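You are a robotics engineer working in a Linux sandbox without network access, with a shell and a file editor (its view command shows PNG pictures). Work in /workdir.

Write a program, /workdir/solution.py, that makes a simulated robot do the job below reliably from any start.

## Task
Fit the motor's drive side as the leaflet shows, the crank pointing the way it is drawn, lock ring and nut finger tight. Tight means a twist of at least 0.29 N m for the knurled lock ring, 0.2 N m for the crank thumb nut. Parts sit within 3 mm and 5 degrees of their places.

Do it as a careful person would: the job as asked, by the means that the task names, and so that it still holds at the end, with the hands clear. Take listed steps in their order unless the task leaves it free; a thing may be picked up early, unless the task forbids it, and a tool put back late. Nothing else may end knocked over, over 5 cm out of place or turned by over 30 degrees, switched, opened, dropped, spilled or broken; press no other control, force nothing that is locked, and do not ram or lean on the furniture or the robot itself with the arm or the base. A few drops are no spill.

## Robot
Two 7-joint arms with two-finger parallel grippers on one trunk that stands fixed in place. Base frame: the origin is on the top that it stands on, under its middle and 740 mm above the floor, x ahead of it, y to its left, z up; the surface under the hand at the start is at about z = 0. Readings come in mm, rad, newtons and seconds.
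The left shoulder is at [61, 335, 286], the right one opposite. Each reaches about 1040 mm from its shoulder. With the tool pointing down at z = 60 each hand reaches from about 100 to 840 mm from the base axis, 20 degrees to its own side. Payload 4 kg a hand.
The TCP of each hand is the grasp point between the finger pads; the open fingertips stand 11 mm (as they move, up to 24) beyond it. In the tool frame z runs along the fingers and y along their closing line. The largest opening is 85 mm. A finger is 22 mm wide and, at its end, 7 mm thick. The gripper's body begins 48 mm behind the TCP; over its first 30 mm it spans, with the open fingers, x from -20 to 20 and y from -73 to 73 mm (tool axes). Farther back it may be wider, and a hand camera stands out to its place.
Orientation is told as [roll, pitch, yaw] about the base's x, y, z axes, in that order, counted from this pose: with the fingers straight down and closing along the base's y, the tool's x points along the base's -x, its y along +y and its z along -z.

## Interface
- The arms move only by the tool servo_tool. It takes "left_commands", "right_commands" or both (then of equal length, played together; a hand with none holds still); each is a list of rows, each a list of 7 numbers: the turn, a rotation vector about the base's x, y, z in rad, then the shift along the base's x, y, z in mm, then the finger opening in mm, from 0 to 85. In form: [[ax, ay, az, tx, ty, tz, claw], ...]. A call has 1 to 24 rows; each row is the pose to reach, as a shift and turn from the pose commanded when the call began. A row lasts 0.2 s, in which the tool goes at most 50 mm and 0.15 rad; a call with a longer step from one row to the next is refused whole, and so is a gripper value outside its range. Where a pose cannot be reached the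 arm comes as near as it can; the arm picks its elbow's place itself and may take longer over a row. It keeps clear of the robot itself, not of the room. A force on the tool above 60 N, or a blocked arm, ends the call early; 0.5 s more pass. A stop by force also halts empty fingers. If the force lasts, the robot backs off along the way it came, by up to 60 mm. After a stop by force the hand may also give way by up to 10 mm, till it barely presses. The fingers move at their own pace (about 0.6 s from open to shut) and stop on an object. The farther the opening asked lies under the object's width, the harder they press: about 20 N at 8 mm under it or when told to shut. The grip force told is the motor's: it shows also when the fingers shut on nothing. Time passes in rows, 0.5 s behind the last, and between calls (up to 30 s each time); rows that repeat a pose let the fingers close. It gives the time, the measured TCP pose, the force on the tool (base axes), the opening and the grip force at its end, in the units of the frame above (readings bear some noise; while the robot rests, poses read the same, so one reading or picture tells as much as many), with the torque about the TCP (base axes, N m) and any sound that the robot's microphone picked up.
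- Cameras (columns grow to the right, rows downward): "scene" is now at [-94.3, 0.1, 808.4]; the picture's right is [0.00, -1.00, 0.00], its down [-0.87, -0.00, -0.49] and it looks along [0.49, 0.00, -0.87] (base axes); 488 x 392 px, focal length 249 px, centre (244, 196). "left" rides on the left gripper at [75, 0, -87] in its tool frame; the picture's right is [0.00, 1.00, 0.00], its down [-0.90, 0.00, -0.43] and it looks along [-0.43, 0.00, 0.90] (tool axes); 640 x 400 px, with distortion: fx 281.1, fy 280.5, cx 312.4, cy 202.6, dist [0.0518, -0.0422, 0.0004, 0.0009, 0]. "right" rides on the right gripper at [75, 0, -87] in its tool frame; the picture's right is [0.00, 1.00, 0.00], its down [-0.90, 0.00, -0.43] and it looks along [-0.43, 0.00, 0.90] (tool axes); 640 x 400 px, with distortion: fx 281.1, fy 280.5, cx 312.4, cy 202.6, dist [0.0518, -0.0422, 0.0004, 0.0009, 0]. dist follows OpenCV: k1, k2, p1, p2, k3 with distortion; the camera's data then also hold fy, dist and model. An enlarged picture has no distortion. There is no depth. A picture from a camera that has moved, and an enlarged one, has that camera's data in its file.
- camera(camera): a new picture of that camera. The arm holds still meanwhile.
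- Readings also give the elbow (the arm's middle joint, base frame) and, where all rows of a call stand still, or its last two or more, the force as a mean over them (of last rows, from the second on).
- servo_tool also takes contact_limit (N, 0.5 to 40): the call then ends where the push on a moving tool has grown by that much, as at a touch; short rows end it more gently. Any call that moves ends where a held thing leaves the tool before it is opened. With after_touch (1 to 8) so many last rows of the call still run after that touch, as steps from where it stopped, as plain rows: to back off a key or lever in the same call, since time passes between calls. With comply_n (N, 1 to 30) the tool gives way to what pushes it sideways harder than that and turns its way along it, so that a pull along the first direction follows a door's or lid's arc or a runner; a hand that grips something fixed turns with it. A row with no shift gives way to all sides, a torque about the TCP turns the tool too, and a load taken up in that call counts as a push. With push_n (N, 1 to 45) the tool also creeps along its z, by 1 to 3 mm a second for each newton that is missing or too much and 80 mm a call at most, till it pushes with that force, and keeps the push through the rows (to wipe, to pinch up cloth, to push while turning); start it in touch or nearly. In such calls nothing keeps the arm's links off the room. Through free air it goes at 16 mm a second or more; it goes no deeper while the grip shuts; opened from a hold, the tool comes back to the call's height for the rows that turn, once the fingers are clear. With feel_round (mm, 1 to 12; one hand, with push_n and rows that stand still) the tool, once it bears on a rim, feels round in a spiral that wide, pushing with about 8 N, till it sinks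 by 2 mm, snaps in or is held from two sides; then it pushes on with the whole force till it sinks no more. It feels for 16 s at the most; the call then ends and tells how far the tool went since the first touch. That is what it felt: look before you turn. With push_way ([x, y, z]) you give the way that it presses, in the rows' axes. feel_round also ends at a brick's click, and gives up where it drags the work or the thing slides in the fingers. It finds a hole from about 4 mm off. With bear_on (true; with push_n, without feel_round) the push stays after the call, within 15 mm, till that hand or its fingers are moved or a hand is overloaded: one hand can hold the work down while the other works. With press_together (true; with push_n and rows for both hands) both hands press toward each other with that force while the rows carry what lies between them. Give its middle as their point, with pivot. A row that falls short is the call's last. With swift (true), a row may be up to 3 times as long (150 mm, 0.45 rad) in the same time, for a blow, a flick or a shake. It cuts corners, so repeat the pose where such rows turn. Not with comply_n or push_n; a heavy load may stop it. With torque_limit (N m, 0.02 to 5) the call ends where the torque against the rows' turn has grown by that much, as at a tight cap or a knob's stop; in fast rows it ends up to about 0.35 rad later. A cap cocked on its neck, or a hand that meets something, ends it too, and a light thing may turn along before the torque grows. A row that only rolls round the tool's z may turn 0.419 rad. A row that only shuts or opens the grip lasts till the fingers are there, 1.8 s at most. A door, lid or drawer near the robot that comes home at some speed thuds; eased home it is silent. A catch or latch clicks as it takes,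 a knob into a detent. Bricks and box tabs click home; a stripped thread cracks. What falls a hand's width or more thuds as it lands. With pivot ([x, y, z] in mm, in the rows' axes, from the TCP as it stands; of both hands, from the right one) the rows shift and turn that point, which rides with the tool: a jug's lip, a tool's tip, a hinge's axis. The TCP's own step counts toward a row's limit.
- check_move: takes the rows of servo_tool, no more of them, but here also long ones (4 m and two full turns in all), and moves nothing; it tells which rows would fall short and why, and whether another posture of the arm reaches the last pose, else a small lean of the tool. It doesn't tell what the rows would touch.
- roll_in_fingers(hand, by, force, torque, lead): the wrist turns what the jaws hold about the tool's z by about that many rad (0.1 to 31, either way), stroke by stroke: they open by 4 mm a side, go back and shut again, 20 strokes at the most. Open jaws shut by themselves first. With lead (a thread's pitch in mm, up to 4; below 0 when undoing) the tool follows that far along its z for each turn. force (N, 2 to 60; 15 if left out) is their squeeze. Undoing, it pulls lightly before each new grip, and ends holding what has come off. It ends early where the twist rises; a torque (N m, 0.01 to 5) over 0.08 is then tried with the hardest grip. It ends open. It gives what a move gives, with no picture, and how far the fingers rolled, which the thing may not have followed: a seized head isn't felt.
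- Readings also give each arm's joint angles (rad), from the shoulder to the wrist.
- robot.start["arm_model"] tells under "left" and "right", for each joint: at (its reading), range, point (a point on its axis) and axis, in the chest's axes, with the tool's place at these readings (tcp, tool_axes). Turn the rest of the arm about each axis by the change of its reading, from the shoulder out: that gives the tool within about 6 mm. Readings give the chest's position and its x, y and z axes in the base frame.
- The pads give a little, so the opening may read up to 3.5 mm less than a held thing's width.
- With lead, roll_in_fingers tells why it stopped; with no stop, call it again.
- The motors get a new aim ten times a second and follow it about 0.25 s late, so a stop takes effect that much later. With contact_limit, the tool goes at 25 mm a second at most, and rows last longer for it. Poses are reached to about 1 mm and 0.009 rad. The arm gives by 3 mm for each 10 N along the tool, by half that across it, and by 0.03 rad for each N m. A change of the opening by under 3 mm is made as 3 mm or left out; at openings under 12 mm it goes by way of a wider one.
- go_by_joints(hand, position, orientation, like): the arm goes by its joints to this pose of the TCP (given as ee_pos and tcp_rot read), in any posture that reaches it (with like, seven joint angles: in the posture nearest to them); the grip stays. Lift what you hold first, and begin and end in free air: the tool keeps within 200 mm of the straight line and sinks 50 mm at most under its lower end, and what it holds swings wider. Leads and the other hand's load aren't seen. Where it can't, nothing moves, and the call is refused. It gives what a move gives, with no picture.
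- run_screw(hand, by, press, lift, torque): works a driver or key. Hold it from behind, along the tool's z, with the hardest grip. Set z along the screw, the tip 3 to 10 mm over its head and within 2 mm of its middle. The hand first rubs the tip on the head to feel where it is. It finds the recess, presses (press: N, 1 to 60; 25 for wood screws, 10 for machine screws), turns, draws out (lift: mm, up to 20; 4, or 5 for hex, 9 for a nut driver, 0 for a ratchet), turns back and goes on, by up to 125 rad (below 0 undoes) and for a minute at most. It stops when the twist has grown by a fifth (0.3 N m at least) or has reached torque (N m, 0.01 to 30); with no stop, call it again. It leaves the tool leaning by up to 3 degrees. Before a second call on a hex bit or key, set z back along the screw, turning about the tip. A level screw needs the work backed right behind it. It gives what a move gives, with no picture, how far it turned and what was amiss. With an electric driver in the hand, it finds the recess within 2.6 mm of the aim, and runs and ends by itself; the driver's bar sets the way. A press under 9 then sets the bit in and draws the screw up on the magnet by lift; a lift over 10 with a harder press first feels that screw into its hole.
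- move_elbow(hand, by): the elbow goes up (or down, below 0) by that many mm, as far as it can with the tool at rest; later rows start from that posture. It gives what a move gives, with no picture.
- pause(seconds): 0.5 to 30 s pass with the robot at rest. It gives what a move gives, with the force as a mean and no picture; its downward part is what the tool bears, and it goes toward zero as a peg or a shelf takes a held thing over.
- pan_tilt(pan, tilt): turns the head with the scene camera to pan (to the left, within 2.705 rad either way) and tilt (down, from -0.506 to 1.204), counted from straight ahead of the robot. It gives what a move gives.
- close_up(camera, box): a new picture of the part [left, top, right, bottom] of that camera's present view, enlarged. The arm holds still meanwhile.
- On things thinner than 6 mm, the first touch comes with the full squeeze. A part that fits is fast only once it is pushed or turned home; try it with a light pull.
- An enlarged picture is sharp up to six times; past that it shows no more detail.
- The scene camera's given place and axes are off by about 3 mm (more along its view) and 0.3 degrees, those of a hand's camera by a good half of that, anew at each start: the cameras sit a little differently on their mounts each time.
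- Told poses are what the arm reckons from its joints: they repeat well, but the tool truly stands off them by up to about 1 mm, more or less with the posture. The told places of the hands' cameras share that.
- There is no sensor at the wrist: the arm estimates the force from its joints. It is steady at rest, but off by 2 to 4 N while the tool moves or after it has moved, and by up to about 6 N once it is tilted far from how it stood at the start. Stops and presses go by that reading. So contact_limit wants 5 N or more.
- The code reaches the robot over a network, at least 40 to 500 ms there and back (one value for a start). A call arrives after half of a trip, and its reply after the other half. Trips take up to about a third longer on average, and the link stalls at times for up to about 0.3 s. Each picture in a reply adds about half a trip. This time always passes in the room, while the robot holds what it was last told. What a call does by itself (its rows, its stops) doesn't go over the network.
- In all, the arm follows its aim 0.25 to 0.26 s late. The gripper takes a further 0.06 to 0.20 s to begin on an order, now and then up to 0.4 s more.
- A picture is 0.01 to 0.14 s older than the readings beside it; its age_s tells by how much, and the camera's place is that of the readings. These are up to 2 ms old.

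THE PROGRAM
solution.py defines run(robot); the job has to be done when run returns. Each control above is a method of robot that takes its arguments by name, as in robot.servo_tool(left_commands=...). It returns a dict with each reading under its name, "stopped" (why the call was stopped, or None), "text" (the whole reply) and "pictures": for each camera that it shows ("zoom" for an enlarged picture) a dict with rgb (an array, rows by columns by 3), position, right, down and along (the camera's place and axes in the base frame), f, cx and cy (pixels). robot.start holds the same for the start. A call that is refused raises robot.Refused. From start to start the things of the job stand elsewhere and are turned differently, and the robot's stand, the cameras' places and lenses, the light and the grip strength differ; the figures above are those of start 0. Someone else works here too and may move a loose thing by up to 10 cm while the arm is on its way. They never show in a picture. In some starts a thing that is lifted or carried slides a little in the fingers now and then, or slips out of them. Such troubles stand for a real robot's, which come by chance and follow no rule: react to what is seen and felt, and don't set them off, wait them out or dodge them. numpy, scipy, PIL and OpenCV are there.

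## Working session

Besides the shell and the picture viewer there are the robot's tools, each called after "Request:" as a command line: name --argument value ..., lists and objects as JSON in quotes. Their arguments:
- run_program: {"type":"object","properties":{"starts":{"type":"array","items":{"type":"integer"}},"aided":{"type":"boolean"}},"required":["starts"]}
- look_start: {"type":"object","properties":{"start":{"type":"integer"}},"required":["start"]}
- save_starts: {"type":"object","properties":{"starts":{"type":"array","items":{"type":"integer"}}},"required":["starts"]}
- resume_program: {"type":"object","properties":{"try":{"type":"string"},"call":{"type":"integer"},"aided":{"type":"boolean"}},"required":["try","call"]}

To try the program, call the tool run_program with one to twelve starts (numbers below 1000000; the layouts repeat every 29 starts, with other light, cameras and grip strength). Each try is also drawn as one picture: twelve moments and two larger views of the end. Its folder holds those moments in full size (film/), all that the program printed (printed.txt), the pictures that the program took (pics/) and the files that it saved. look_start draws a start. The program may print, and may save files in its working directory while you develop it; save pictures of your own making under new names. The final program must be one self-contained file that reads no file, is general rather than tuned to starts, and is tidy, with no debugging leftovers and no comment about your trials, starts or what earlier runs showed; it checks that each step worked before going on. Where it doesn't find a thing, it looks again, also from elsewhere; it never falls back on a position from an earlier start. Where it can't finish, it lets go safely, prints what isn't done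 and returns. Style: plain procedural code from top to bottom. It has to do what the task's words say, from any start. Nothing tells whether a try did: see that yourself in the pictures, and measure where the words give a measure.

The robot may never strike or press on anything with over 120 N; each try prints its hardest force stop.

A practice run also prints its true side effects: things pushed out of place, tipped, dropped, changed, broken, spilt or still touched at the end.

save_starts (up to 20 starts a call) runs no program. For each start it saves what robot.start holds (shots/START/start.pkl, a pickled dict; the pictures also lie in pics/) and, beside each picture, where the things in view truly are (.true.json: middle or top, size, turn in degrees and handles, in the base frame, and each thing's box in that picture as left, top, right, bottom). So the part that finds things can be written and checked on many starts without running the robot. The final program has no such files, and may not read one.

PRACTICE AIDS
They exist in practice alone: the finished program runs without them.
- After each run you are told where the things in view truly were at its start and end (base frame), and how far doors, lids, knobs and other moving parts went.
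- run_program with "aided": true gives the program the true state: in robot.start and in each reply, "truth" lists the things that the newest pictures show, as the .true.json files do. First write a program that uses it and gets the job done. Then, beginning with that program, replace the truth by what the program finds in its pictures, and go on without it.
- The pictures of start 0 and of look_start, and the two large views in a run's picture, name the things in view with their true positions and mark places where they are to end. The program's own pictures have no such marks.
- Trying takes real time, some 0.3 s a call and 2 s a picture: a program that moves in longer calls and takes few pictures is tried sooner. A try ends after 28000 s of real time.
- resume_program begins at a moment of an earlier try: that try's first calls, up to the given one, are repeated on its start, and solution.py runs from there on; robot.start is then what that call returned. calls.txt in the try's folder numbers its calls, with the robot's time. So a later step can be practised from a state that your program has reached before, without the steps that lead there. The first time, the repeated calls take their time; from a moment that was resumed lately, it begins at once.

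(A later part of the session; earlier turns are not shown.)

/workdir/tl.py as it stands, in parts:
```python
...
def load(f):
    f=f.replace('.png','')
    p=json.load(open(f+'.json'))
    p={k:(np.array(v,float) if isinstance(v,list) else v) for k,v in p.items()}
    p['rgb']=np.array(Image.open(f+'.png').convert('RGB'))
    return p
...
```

```bash
cd /workdir && ls && cat lib.py && cat e1.py && cat tl.py && cat v.py last.sh tab.py
```

```text
e1.py
last.sh
lib.py
m1.py
pics
runs
shots
solution.py
start0
tab.py
tl.py
v.py
import numpy as np, cv2, pickle
from scipy.spatial.transform import Rotation as Rot
R0=np.diag([-1.,1.,-1.])
S={}
def ori(yaw=0,pitch=0,roll=0): return Rot.from_euler('xyz',[roll,pitch,yaw]).as_matrix()@R0
def upd(r):
    for k,v in r.items():
        if k not in('pictures','text'): S[k]=v
    S['last']=r
    return r
def init(robot):
    S['robot']=robot; upd(robot.start)
    S['claw']={h:min(85,S[h+'_opening']) for h in('left','right')}
def pos(h): return np.array(S[h+'_ee_pos'],float)
def rot(h): return Rot.from_euler('xyz',S[h+'_tcp_rot']).as_matrix()@R0
def brief(h,tag=''):
    print(tag,h,'t',S['t'],'pos',S[h+'_ee_pos'],'rot',S[h+'_tcp_rot'],'F',S[h+'_ft_force'],'T',S[h+'_wrist_torque'],'open',S[h+'_opening'],'grip',S[h+'_grasp_force'],'q',S[h+'_joint angles'],'elb',S[h+'_elbow'],'stop',S['stopped'])
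def extra():
    L=[l for l in S['last']['text'].split('\n') if not l.startswith(('t:','left_','right_','chest','head pan'))]
    if L: print('   |',' | '.join(L))
def servo(h,rows,**kw):
    r=upd(S['robot'].servo_tool(**{h+'_commands':[[float(x) for x in w] for w in rows]},**kw)); S['claw'][h]=rows[-1][6]; return r
def goto(h,p,R=None,claw=None,step=45,turn=0.14,**kw):
    claw=S['claw'][h] if claw is None else claw
    p=np.array(p,float)
    while True:
        d=p-pos(h); w=np.zeros(3) if R is None else Rot.from_matrix(R@rot(h).T).as_rotvec()
        n=int(max(1,np.ceil(np.linalg.norm(d)/step),np.ceil(np.linalg.norm(w)/turn)))
        m=min(n,24)
        r=servo(h,[[*(w*(i+1)/n),*(d*(i+1)/n),claw] for i in range(m)],**kw)
        if m==n or r['stopped']: return r
def grip(h,claw): return servo(h,[[0,0,0,0,0,0,claw]])
def campose(h):
    R=rot(h); return pos(h)+R@np.array([75,0,-87.]), R@np.array([0,1,0.]), R@np.array([-.902,0,-.432]), R@np.array([-.432,0,.902])
def zoomat(h,p,half):
    c,r,d,a=campose(h); v=np.array(p)-c; z=v@a
    x,y=v@r/z,v@d/z; r2=x*x+y*y; k=1+.0518*r2-.0422*r2*r2
    u,w=312.4+281.1*x*k,202.6+280.5*y*k; s=max(half/z*281,33)
    box=[u-s*1.6,w-s,u+s*1.6,w+s]
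    box=[int(round(b)) for b in(max(box[0],0),max(box[1],0),min(box[2],640),min(box[3],400))]
    return S['robot'].close_up(camera=h,box=box)
def truth(r=None):
    r=r or S['robot'].start
    return {o['name']:o for o in r['truth']}

def fine(h,p,R,n=3,tol=0.35):
    goto(h,p,R)
    for i in range(n):
        servo(h,[[0,0,0,0,0,0,S['claw'][h]]])
        e=np.array(p)-pos(h); w=Rot.from_matrix(R@rot(h).T).as_rotvec()
        if np.linalg.norm(e[:2])<tol and abs(e[2])<0.6 and np.linalg.norm(w)<0.006: break
        servo(h,[[*(w*.8),*(e*.8),S['claw'][h]]])
def down(h,d,lim=5,step=2,**kw):
    n=int(min(24,np.ceil(d/step)))
    return servo(h,[[0,0,0,0,0,-d*(i+1)/n,S['claw'][h]] for i in range(n)],contact_limit=lim,**kw)
def ext(w): return np.interp(w,[0,10,27,40,55,70,85],[24,24.2,23.6,22.4,20,16.1,10.9])
def sh(h,tag=''): print(tag,pos(h),S[h+'_tcp_rot'],'F',S[h+'_ft_force'],'T',S[h+'_wrist_torque'],S[h+'_opening'],S[h+'_grasp_force'],(S['stopped'] or '')[:70])
def yaw(h): return S[h+'_tcp_rot'][2]
def turn_to(h,p,y0,y1,claw=None):
    p0=pos(h); n=int(max(1,np.ceil(abs(y1-y0)/2.5)))
    for i in range(1,n+1): goto(h,p0+(np.array(p)-p0)*i/n,ori(y0+(y1-y0)*i/n),claw)
D=np.pi/180
SP=np.array([405.2,-35.4,0])
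def chk(h,poses,claw=70):
    rows=[[*Rot.from_matrix(R@rot(h).T).as_rotvec(),*(np.array(p)-pos(h)),claw] for p,R in poses]
    return S['robot'].check_move(**{h+'_commands':[[float(x) for x in w] for w in rows]})
def run(robot):
    init(robot); h='left'
    def tr(n):
        t=truth(robot.camera(camera=h)).get(n); print('    TRUE',n,t and (t['centre'],t['tilt'],t['yaw'])); return t
    print({k:v['centre'] for k,v in truth().items()})
    goto('right',[380,-330,330])
    R=ori(1.9)
    goto(h,[200,0,300],R,64); goto(h,[150,-134,150],R); goto(h,[127,-134,100],R); fine(h,[127,-134,ext(47)+1],R); grip(h,0); sh(h,'lock')
    goto(h,[200,-100,260],R); R=ori(3.1); goto(h,SP+[0,0,260],R); fine(h,SP+[0,0,205],R); tr('knurled lock ring')
    down(h,18,6,0.8); sh(h,'lock down'); extra(); tr('knurled lock ring')
    for i in range(3):
        upd(robot.roll_in_fingers(hand=h,by=20,force=20,torque=0.45,lead=1.0)); brief(h); extra(); tr('knurled lock ring')
        if S['stopped']: break
    print(S['last'].keys())
    zoomat(h,pos(h)-[0,0,15],35)
import json,numpy as np,cv2
from PIL import Image
def load(f):
    f=f.replace('.png','')
    p=json.load(open(f+'.json'))
    p={k:(np.array(v,float) if isinstance(v,list) else v) for k,v in p.items()}
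    p['rgb']=np.array(Image.open(f+'.png').convert('RGB'))
    return p
def proj(p,X):
    v=np.asarray(X,float)-p['position']; z=v@p['along']; x=v@p['right']/z; y=v@p['down']/z
    if 'dist' in p:
        k1,k2,p1,p2,_=p['dist']; r2=x*x+y*y; k=1+k1*r2+k2*r2*r2
        x,y=x*k+2*p1*x*y+p2*(r2+2*x*x),y*k+p1*(r2+2*y*y)+2*p2*x*y
    return np.stack([p['cx']+p['f']*x,p['cy']+p.get('fy',p['f'])*y],-1)
def ortho(p,o,ex,ey,hx,hy,s):
    u,v=np.meshgrid(np.arange(-hx,hx,1/s),np.arange(-hy,hy,1/s))
    X=np.array(o,float)+u[...,None]*np.array(ex,float)+v[...,None]*np.array(ey,float)
    m=proj(p,X).astype(np.float32)-0.5
    return cv2.remap(p['rgb'],m[...,0],m[...,1],cv2.INTER_CUBIC)
def grid(im,hx,hy,s,step=5,ox=0,oy=0,sy=1):
    im=im.copy()
    for x in range(-int(hx//step)*step,int(hx)+1,step):
        cv2.line(im,(int((x+hx)*s),0),(int((x+hx)*s),12),(0,255,0),1); cv2.putText(im,str(x+ox),(int((x+hx)*s)-8,24),0,.35,(0,255,0),1)
        for y in range(-int(hy//step)*step,int(hy)+1,step): cv2.circle(im,(int((x+hx)*s),int((y+hy)*s)),1,(0,255,0),-1)
    for y in range(-int(hy//step)*step,int(hy)+1,step):
        cv2.putText(im,str(sy*y+oy),(0,int((y+hy)*s)+4),0,.35,(0,255,0),1)
    return im
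def gam(im,g=0.6): return (255*(im/255.)**g).astype(np.uint8)
import sys,numpy as np
from PIL import Image,ImageDraw
# v.py out cols scale files...   (file may end in :r to rotate by 180)
out,cols,sc=sys.argv[1],int(sys.argv[2]),float(sys.argv[3])
ims=[]
for f in sys.argv[4:]:
    rot=f.endswith(':r'); f=f[:-2] if rot else f
    im=Image.open(f).convert('RGB')
    if rot: im=im.rotate(180)
    im=im.resize((int(im.width*sc),int(im.height*sc)),Image.LANCZOS)
    ImageDraw.Draw(im).text((3,3),f.split('/')[-1],fill=(255,255,0))
    ims.append(im)
w=max(i.width for i in ims);h=max(i.height for i in ims);rows=(len(ims)+cols-1)//cols
S=Image.new('RGB',(w*cols,h*rows))
for k,i in enumerate(ims): S.paste(i,(k%cols*w,k//cols*h))
S.save(out)
R=$(ls -d runs/*|tail -1); cut -c1-${2:-220} $R/printed.txt | head -${1:-60}
import json,pickle,numpy as np
from PIL import Image
for s in range(11,29):
    d=pickle.load(open(f'shots/{s}/start.pkl','rb'))
    t={}
    for c in ('scene','left','right'):
        for o in json.load(open(f'shots/{s}/pics/000_{c}.true.json'))['things']: t.setdefault(o['name'],o)
    print('---',s,d['left_ee_pos'],d['right_ee_pos'],d['head pan, tilt'])
    print('  '+'; '.join(f"{o['name'].split()[-1]} {[int(x) for x in o.get('centre',[])]} y{o.get('yaw')} t{o.get('tilt')}" if 'size' in o else str(o) for n,o in sorted(t.items())))
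ims=[pickle.load(open(f'shots/{s}/start.pkl','rb'))['pictures']['scene']['rgb'] for s in range(29)]
for k in range(3):
    g=ims[k*12:k*12+12]; g+= [np.zeros_like(ims[0])]*(12-len(g))
    Image.fromarray(np.vstack([np.hstack(g[i*4:i*4+4]) for i in range(3)])).save(f'pics/sheet{k}.png')
```

View /workdir/start0/pics/000_scene.png

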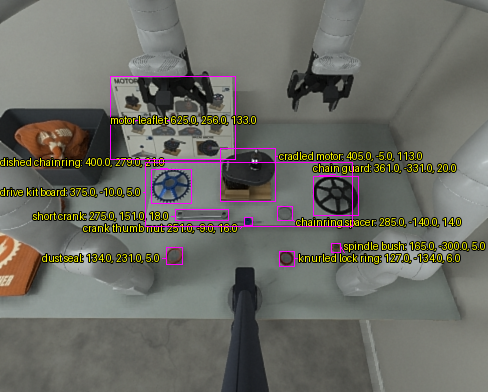

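```bash
cd /workdir && ls runs runs/004_start0/pics pics && cat shots/3/pics/000_scene.true.json | head -60 && python3 tab.py
```

```text
pics:
a.png
b.png
c.png
sheet0.png
sheet1.png
sheet2.png

runs:
003_start0
004_start0
005_start0
006_start0
007_start0
008_start0
009_start0
010_start0
011_start0
012_start0
013_start0
014_start0
015_start0
016_start0

runs/004_start0/pics:
000_left.json
000_left.png
000_right.json
000_right.png
000_scene.json
000_scene.png
003_zoom.json
003_zoom.png
006_zoom.json
006_zoom.png
011_zoom.json
011_zoom.png
013_zoom.json
013_zoom.png
018_zoom.json
018_zoom.png
020_zoom.json
020_zoom.png
025_zoom.json
025_zoom.png
028_zoom.json
028_zoom.png
034_zoom.json
034_zoom.png
037_zoom.json
037_zoom.png
042_zoom.json
042_zoom.png
044_zoom.json
044_zoom.png
049_zoom.json
049_zoom.png
051_zoom.json
051_zoom.png
056_zoom.json
056_zoom.png
059_zoom.json
059_zoom.png
064_zoom.json
064_zoom.png
066_zoom.json
066_zoom.png
069_zoom.json
069_zoom.png
071_zoom.json
071_zoom.png
{"time_s": 0.0, "things": [{"name": "dust seal", "centre": [207.0, 568.0, 5.0], "size": [52.0, 52.0, 9.0], "yaw": -169.0, "tilt": 0, "foot_top_z": [0.0, 9.0]}, {"name": "chainring spacer", "centre": [286.0, 146.0, 14.0], "size": [52.0, 52.0, 9.0], "yaw": 134.0, "tilt": 0, "foot_top_z": [9.0, 18.0], "box": [233, 188, 244, 198]}, {"name": "dished chainring", "centre": [415.0, 425.0, 21.0], "size": [148.0, 145.0, 23.0], "yaw": -78.0, "tilt": 0, "foot_top_z": [9.0, 32.0], "box": [179, 148, 208, 172]}, {"name": "chain guard", "centre": [430.0, -119.0, 20.0], "size": [164.0, 162.0, 22.0], "yaw": 145.0, "tilt": 0, "foot_top_z": [9.0, 31.0], "box": [282, 166, 315, 195]}, {"name": "short crank", "centre": [275.0, 351.0, 18.0], "size": [183.0, 35.0, 18.0], "yaw": -90.0, "tilt": 0, "foot_top_z":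 [9.0, 27.0], "box": [178, 177, 215, 192]}, {"name": "knurled lock ring", "centre": [152.0, 110.0, 6.0], "size": [47.0, 47.0, 11.0], "yaw": 27.0, "tilt": 0, "foot_top_z": [0.0, 11.0], "box": [233, 216, 244, 227]}, {"name": "crank thumb nut", "centre": [220.0, 326.0, 7.0], "size": [27.0, 27.0, 14.0], "yaw": -13.0, "tilt": 0, "foot_top_z": [0.0, 14.0]}, {"name": "cradled motor", "centre": [405.0, 194.0, 113.0], "size": [191.0, 140.0, 207.0], "yaw": -90.0, "tilt": 0, "foot_top_z": [9.0, 216.0], "box": [213, 143, 256, 186]}, {"name": "drive kit board", "centre": [375.0, 190.0, 5.0], "size": [720.0, 270.0, 9.0], "yaw": -90.0, "tilt": 0, "foot_top_z": [0.0, 9.0], "box": [157, 142, 310, 218]}, {"name": "motor leaflet", "centre": [632.0, 445.0, 133.0], "size": [420.0, 193.0, 265.0], "yaw": -91.0, "tilt": 0, "foot_top_z": [0.0, 265.0], "box": [157, 72, 244, 148]}]}--- 11 [358.7, 112.9, 408.0] [323.9, -193.0, 401.4] [-0.244, 1.152]
  guard [431, -359, 20] y27.0 t0; spacer [224, -81, 14] y-104.0 t0; motor [355, -55, 113] y-90.0 t0; nut [97, -158, 7] y-161.0 t0; chainring [365, 175, 21] y-78.0 t0; board [325, -60, 5] y-90.0 t0; seal [258, 314, 10] y139.0 t13; ring [172, -271, 11] y-95.0 t13; leaflet [579, 145, 133] y-90.0 t0; crank [117, 145, 14] y165.0 t3; bush [216, -349, 14] y-32.0 t0
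--- 12 [389.1, 244.4, 347.0] [456.1, -57.5, 383.0] [0.183, 1.136]
  guard [394, -199, 20] y-107.0 t0; spacer [164, 22, 5] y7.0 t0; motor [355, 44, 113] y-90.0 t0; nut [91, -58, 7] y10.0 t0; chainring [365, 275, 21] y-78.0 t0; board [325, 40, 5] y-90.0 t0; seal [229, 382, 14] y-81.0 t0; ring [233, -56, 15] y-67.0 t0; leaflet [575, 310, 133] y-90.0 t0; crank [162, 172, 9] y-88.0 t0
--- 13 [423.9, 179.1, 345.4] [420.8, -187.2, 348.5] [-0.103, 1.155]
  guard [432, -257, 20] y-90.0 t0; spacer [251, -140, 14] y-113.0 t0; motor [405, -5, 113] y-90.0 t0; nut [233, -47, 12] y-135.0 t45; chainring [431, 303, 21] y90.0 t0; board [375, -10, 5] y-90.0 t0; seal [229, 338, 10] y92.0 t13; ring [232, -223, 12] y-91.0 t17; leaflet [625, 260, 133] y-90.0 t0; crank [226, 177, 17] y-146.0 t6; bush [237, -338, 12] y-88.0 t37
--- 14 [433.8, 151.3, 359.0] [429.4, -163.9, 343.4] [-0.098, 1.201]
  guard [419, -293, 20] y-166.0 t0; spacer [132, -81, 5] y32.0 t0; motor [405, -5, 113] y-90.0 t0; nut [297, 58, 16] y-159.0 t0; chainring [423, 274, 21] y-95.0 t0; board [375, -10, 5] y-90.0 t0; seal [276, 310, 14] y-100.0 t0; ring [280, -225, 15] y90.0 t0; leaflet [625, 260, 133] y-90.0 t0; crank [142, 182, 9] y111.0 t0; bush [246, -355, 14] y-14.0 t0
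--- 15 [434.5, 452.3, 396.9] [375.7, 18.0, 287.7] [0.129, 1.1]
  guard [407, -209, 20] y75.0 t0; spacer [238, -94, 13] y-85.0 t20; motor [405, 95, 113] y-90.0 t0; nut [174, -65, 7] y31.0 t0; chainring [415, 325, 21] y-78.0 t0; board [375, 90, 5] y-90.0 t0; seal [266, 441, 14] y-126.0 t0; ring [183, 43, 6] y120.0 t0; leaflet [627, 364, 133] y-91.0 t0; crank [248, 243, 18] y117.0 t0; bush [151, -261, 5] y66.0 t0
--- 16 [540.0, 62.2, 358.0] [363.8, -282.5, 348.1] [-0.243, 1.199]
  guard [476, -425, 19] y-28.0 t6; spacer [148, -169, 5] y-172.0 t0; motor [405, -105, 113] y-90.0 t0; nut [224, -53, 7] y21.0 t0; chainring [415, 125, 21] y-78.0 t0; board [375, -110, 5] y-90.0 t0; seal [149, 266, 5] y-56.0 t0; ring [249, -319, 15] y-152.0 t0; leaflet [624, 170, 133] y-90.0 t0; crank [292, -10, 18] y89.0 t0; bush [266, -446, 14] y39.0 t0
--- 17 [364.7, 91.2, 366.1] [463.6, -284.3, 343.7] [-0.03, 1.164]
  guard [412, -364, 20] y17.0 t0; spacer [199, -94, 14] y-38.0 t0; motor [355, -55, 113] y-90.0 t0; nut [149, 135, 7] y168.0 t0; chainring [365, 175, 21] y-78.0 t0; board [325, -60, 5] y-90.0 t0; seal [100, 202, 5] y-89.0 t0; ring [178, -262, 11] y90.0 t15; leaflet [576, 203, 133] y-90.0 t0; crank [225, 101, 18] y-90.0 t0; bush [271, -308, 14] y108.0 t0
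--- 18 [541.0, 54.2, 355.3] [316.9, -202.5, 400.3] [-0.291, 1.033]
  guard [419, -369, 20] y-82.0 t0; spacer [176, -187, 5] y17.0 t0; motor [405, -56, 113] y-90.0 t0; nut [280, -136, 16] y-61.0 t0; chainring [415, 175, 21] y-78.0 t0; board [375, -60, 5] y-90.0 t0; seal [242, 191, 14] y63.0 t0; ring [230, -285, 12] y-120.0 t16; leaflet [631, 204, 133] y-91.0 t0; crank [237, 38, 18] y66.0 t10; bush [242, -371, 14] y167.0 t0
--- 19 [415.2, 197.0, 334.0] [426.1, -173.0, 335.8] [-0.082, 1.1]
  guard [463, -328, 20] y-15.0 t6; spacer [167, -170, 5] y140.0 t0; motor [405, -6, 113] y-90.0 t0; nut [300, -71, 16] y-103.0 t0; chainring [412, 254, 21] y-178.0 t0; board [375, -10, 5] y-90.0 t0; seal [184, 268, 5] y158.0 t0; ring [165, -64, 6] y-75.0 t0; leaflet [625, 260, 133] y-90.0 t0; crank [223, 158, 17] y10.0 t5; bush [331, -354, 14] y64.0 t0
--- 20 [484.6, 453.9, 322.5] [376.2, -4.3, 287.9] [0.192, 1.082]
  guard [449, -260, 20] y-112.0 t0; spacer [260, -99, 14] y-82.0 t0; motor [405, 45, 113] y-90.0 t0; nut [250, 61, 16] y-166.0 t0; chainring [414, 340, 21] y-99.0 t0; board [375, 40, 5] y-90.0 t0; seal [238, 404, 10] y15.0 t12; ring [176, -130, 6] y-105.0 t0; leaflet [625, 310, 133] y-90.0 t0; {'name': 'orange shop t-shirt', 'centre': [563.0, 801.0, 46.0], 'corners': [[430.0, 839.0, 7.0], [509.0, 705.0, 6.0], [670.0, 722.0, 19.0], [654.0, 911.0, 9.0]], 'top_z': 147.0, 'own_corners': [[677.0, 795.0, 7.0], [545.0, 777.0, 6.0], [662.0, 902.0, 11.0], [633.0, 732.0, 6.0]], 'lies_open': 0.13, 'neck': [430.0, 828.0, 8.0], 'box': [93, 114, 107, 146]}; crank [279, 193, 18] y-176.0 t0; bush [212, -201, 5] y49.0 t0
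--- 21 [340.4, 159.4, 392.2] [343.5, -151.0, 396.5] [-0.201, 1.105]
  guard [406, -361, 20] y88.0 t0; spacer [230, 50, 11] y-173.0 t15; motor [405, -6, 113] y-90.0 t0; nut [281, -185, 16] y-149.0 t0; chainring [415, 225, 21] y-78.0 t0; board [375, -10, 5] y-90.0 t0; seal [185, 289, 5] y159.0 t0; ring [179, -105, 6] y44.0 t0; leaflet [635, 225, 133] y-90.0 t0; crank [151, 173, 9] y-151.0 t0; bush [232, -416, 5] y104.0 t0
--- 22 [452.3, 371.4, 377.1] [372.9, -49.5, 350.9] [0.168, 1.133]
  guard [442, -225, 20] y-4.0 t0; spacer [120, -89, 5] y-73.0 t0; motor [355, 44, 113] y-90.0 t0; nut [196, 66, 16] y-160.0 t0; chainring [365, 275, 21] y-78.0 t0; board [325, 40, 5] y-90.0 t0; seal [205, 363, 14] y-30.0 t0; ring [232, -105, 15] y-44.0 t0; leaflet [575, 310, 133] y-90.0 t0; crank [225, 201, 18] y-90.0 t0; bush [210, -295, 14] y87.0 t0
--- 23 [413.5, 201.3, 327.2] [366.3, -83.9, 377.5] [0.051, 1.079]
  guard [458, -298, 20] y138.0 t0; spacer [285, -140, 14] y-90.0 t0; motor [405, -6, 113] y-90.0 t0; nut [213, 58, 7] y26.0 t0; chainring [415, 225, 21] y-78.0 t0; board [375, -10, 5] y-90.0 t0; seal [226, 348, 10] y-9.0 t11; ring [163, -109, 6] y-85.0 t0; leaflet [625, 260, 133] y-90.0 t0; crank [275, 151, 18] y-90.0 t0; bush [294, -245, 14] y-48.0 t0
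--- 24 [407.3, 213.0, 360.1] [415.0, -197.7, 389.7] [-0.209, 1.201]
  guard [449, -271, 20] y-30.0 t0; spacer [267, -100, 14] y12.0 t0; motor [405, -5, 113] y-90.0 t0; nut [153, -138, 7] y-98.0 t0; chainring [415, 225, 21] y-78.0 t0; board [375, -10, 5] y-90.0 t0; seal [226, 346, 10] y-39.0 t11; ring [284, -202, 15] y-97.0 t0; leaflet [625, 260, 133] y-90.0 t0; crank [149, 188, 9] y108.0 t0; bush [226, -357, 5] y86.0 t0
--- 25 [414.6, 199.0, 323.5] [449.0, -96.7, 309.1] [0.005, 1.101]
  guard [429, -269, 20] y-77.0 t0; spacer [284, -120, 14] y-111.0 t0; motor [405, -6, 113] y-90.0 t0; nut [295, 0, 16] y-158.0 t0; chainring [433, 233, 21] y-7.0 t0; board [375, -10, 5] y-90.0 t0; seal [304, 299, 14] y156.0 t0; ring [147, -126, 6] y-137.0 t0; leaflet [625, 260, 133] y-90.0 t0; crank [194, 191, 15] y-163.0 t4; bush [228, -243, 9] y35.0 t21
--- 26 [361.8, 103.6, 347.3] [361.4, -283.8, 350.7] [-0.22, 1.011]
  guard [456, -361, 20] y-137.0 t0; spacer [97, -163, 5] y32.0 t0; motor [405, -106, 113] y-90.0 t0; nut [228, -164, 9] y-59.0 t14; chainring [415, 125, 21] y-78.0 t0; board [375, -110, 5] y-90.0 t0; seal [314, 272, 9] y27.0 t11; ring [271, -252, 15] y-89.0 t0; leaflet [625, 160, 133] y-90.0 t0; crank [263, 34, 18] y-102.0 t0; bush [169, -351, 5] y-54.0 t0
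--- 27 [415.6, 196.6, 341.0] [358.8, -114.2, 360.6] [-0.133, 1.131]
  guard [387, -319, 20] y-130.0 t0; spacer [78, -122, 5] y109.0 t0; motor [355, -56, 113] y-90.0 t0; nut [175, -22, 7] y4.0 t0; chainring [365, 175, 21] y-78.0 t0; board [325, -60, 5] y-90.0 t0; seal [197, 316, 10] y-98.0 t12; ring [224, -113, 15] y-95.0 t0; leaflet [577, 231, 133] y-89.0 t0; crank [225, 101, 18] y-90.0 t0; bush [213, -312, 14] y-45.0 t0
--- 28 [454.0, 298.9, 321.7] [372.0, -56.1, 361.3] [-0.033, 1.072]
  guard [412, -285, 19] y-71.0 t6; spacer [198, -73, 14] y11.0 t0; motor [355, 45, 113] y-90.0 t0; nut [180, -157, 11] y-133.0 t34; chainring [365, 275, 21] y-78.0 t0; board [325, 40, 5] y-90.0 t0; seal [233, 385, 14] y105.0 t0; ring [251, -148, 15] y108.0 t0; leaflet [577, 322, 133] y-91.0 t0; crank [225, 201, 18] y-90.0 t0; bush [270, -239, 14] y5.0 t0
```

```bash
cd /workdir && python3 -c "
import pickle,json
d=pickle.load(open('shots/0/start.pkl','rb'))
print(d.keys())
for h in ('left','right'):
    m=d['arm_model'][h]
    for k,v in m.items():
        if isinstance(v,list) and isinstance(v[0],dict):
            for j in v: print('  ',j)
        else: print(h,k,v)
print(d['text'][:3000])
print({k:(v if k!='rgb' else v.shape) for k,v in d['pictures']['left'].items()})
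"; cat m1.py | head -50
```

```text
dict_keys(['stopped', 'text', 't', 'left_ee_pos', 'left_tcp_rot', 'left_ft_force', 'left_wrist_torque', 'left_opening', 'left_grasp_force', 'left_joint angles', 'left_elbow', 'right_ee_pos', 'right_tcp_rot', 'right_ft_force', 'right_wrist_torque', 'right_opening', 'right_grasp_force', 'right_joint angles', 'right_elbow', 'chest position', 'chest axes', 'head pan, tilt', 'pictures', 'arm_model'])
left at [0.19809, 0.08796, -0.41888, 1.45246, 0.03613, 1.60623, 2.52654]
left range [[-3.05433, 3.05433], [-2.19911, 2.19911], [-3.05433, 3.05433], [0.03491, 2.53073], [-3.05433, 3.05433], [-2.04204, 2.04204], [-3.05433, 3.05433]]
left point [[60.0, 330.0, -128.3], [61.1, 335.3, 0.0], [80.4, 337.9, 209.6], [94.9, 329.0, 419.4], [261.4, 203.8, 427.5], [347.8, 142.6, 431.6], [348.1, 142.3, 264.1]]
left axis [[0.0, 0.0, -1.0], [0.1969, 0.9804, 0.0], [0.0861, -0.0173, 0.9961], [0.5771, 0.8159, -0.0357], [0.8166, -0.576, 0.038], [0.5764, 0.8172, 0.0003], [0.0024, -0.0013, -1.0]]
left slides [False, False, False, False, False, False, False]
left tcp [348.4, 142.1, 122.1]
left tool_axes [[-1.0, -0.0008, -0.0024], [-0.0008, 1.0, -0.0013], [0.0024, -0.0013, -1.0]]
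right at [-0.27018, 0.31503, -0.92712, 1.44286, 0.25045, 1.50814, 2.49268]
right range [[-3.05433, 3.05433], [-2.19911, 2.19911], [-3.05433, 3.05433], [0.03491, 2.53073], [-3.05433, 3.05433], [-2.04204, 2.04204], [-3.05433, 3.05433]]
right point [[60.0, -330.0, -128.3], [58.6, -335.2, 0.0], [119.7, -358.7, 200.1], [178.8, -371.1, 401.7], [340.9, -240.5, 390.1], [425.1, -176.5, 383.4], [424.8, -176.3, 216.0]]
right axis [[0.0, 0.0, 1.0], [0.2669, 0.9637, 0.0], [-0.2985, 0.0827, -0.9508], [-0.5728, 0.7813, 0.2478], [-0.7952, -0.603, 0.0631], [-0.6042, 0.7968, 0.0005], [0.0006, -0.0002, 1.0]]
right slides [False, False, False, False, False, False, False]
right tcp [424.8, -176.3, 73.9]
right tool_axes [[-1.0, 0.0001, 0.0006], [0.0001, 1.0, 0.0002], [-0.0006, 0.0002, -1.0]]
t: 0.0
left_ee_pos: [348.3, 142.0, 407.9]
left_tcp_rot: [-0.002, -0.002, 0.002]
left_ft_force: [0.0, 0.0, 0.0]
left_wrist_torque: [0.0, 0.0, 0.0]
left_opening: 85.2
left_grasp_force: 0.1
left_joint angles: [0.199, 0.087, -0.419, 1.452, 0.037, 1.606, 2.527]
left_elbow: [95.1, 328.8, 705.0]
right_ee_pos: [424.7, -176.2, 359.8]
right_tcp_rot: [0.0, 0.0, 0.0]
right_ft_force: [0.0, 0.0, 0.0]
right_wrist_torque: [0.0, 0.0, 0.0]
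right_opening: 85.2
right_grasp_force: 0.0
right_joint angles: [-0.271, 0.314, -0.927, 1.443, 0.25, 1.508, 2.492]
right_elbow: [179.0, -371.1, 687.1]
chest position: [0.0, 0.2, 285.9]
chest axes: [[1.0, 0.0004, 0.0], [-0.0004, 1.0, 0.0], [0.0, 0.0, 1.0]]
head pan, tilt: [0.002, 1.061]
{'position': array([272.6, 142.8, 494.5]), 'right': array([-1.e-03,  1.e+00, -4.e-04]), 'down': array([0.9013, 0.0011, 0.4333]), 'along': array([ 4.333e-01,  1.000e-04, -9.013e-01]), 'f': 281.1, 'cx': 312.4, 'cy': 202.6, 'fy': 280.5, 'dist': array([ 0.0518, -0.0422,  0.0004,  0.0009,  0.    ]), 'model': 'radial', 'age_s': 0.016, 'rgb': (400, 640, 3)}
from tl import *
P='runs/004_start0/pics/'
def o(n,c,h,s,st=5,g=.6): return grid(gam(ortho(load(P+n+'_zoom'),c,[0,-1,0],[-1,0,0],h,h,s),g),h,h,s,st)
A=np.hstack([o('003',[134,231,9],30,8),o('056',[285,-140,18],30,8),o('049',[127,-134,11],30,8),o('042',[165,-300,9],20,12)])
B=np.hstack([o('025',[251,-9,23],20,12),o('011',[275,225,27],20,12),o('011',[275,73,25],20,12),o('018',[400,279,32],30,8)])
Image.fromarray(np.vstack([A,B])).save('pics/a.png')
A=np.hstack([o('020',[400,279,12],90,5,10),o('037',[361,-331,12],90,5,10,.5)])
Image.fromarray(A).save('pics/b.png')
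```

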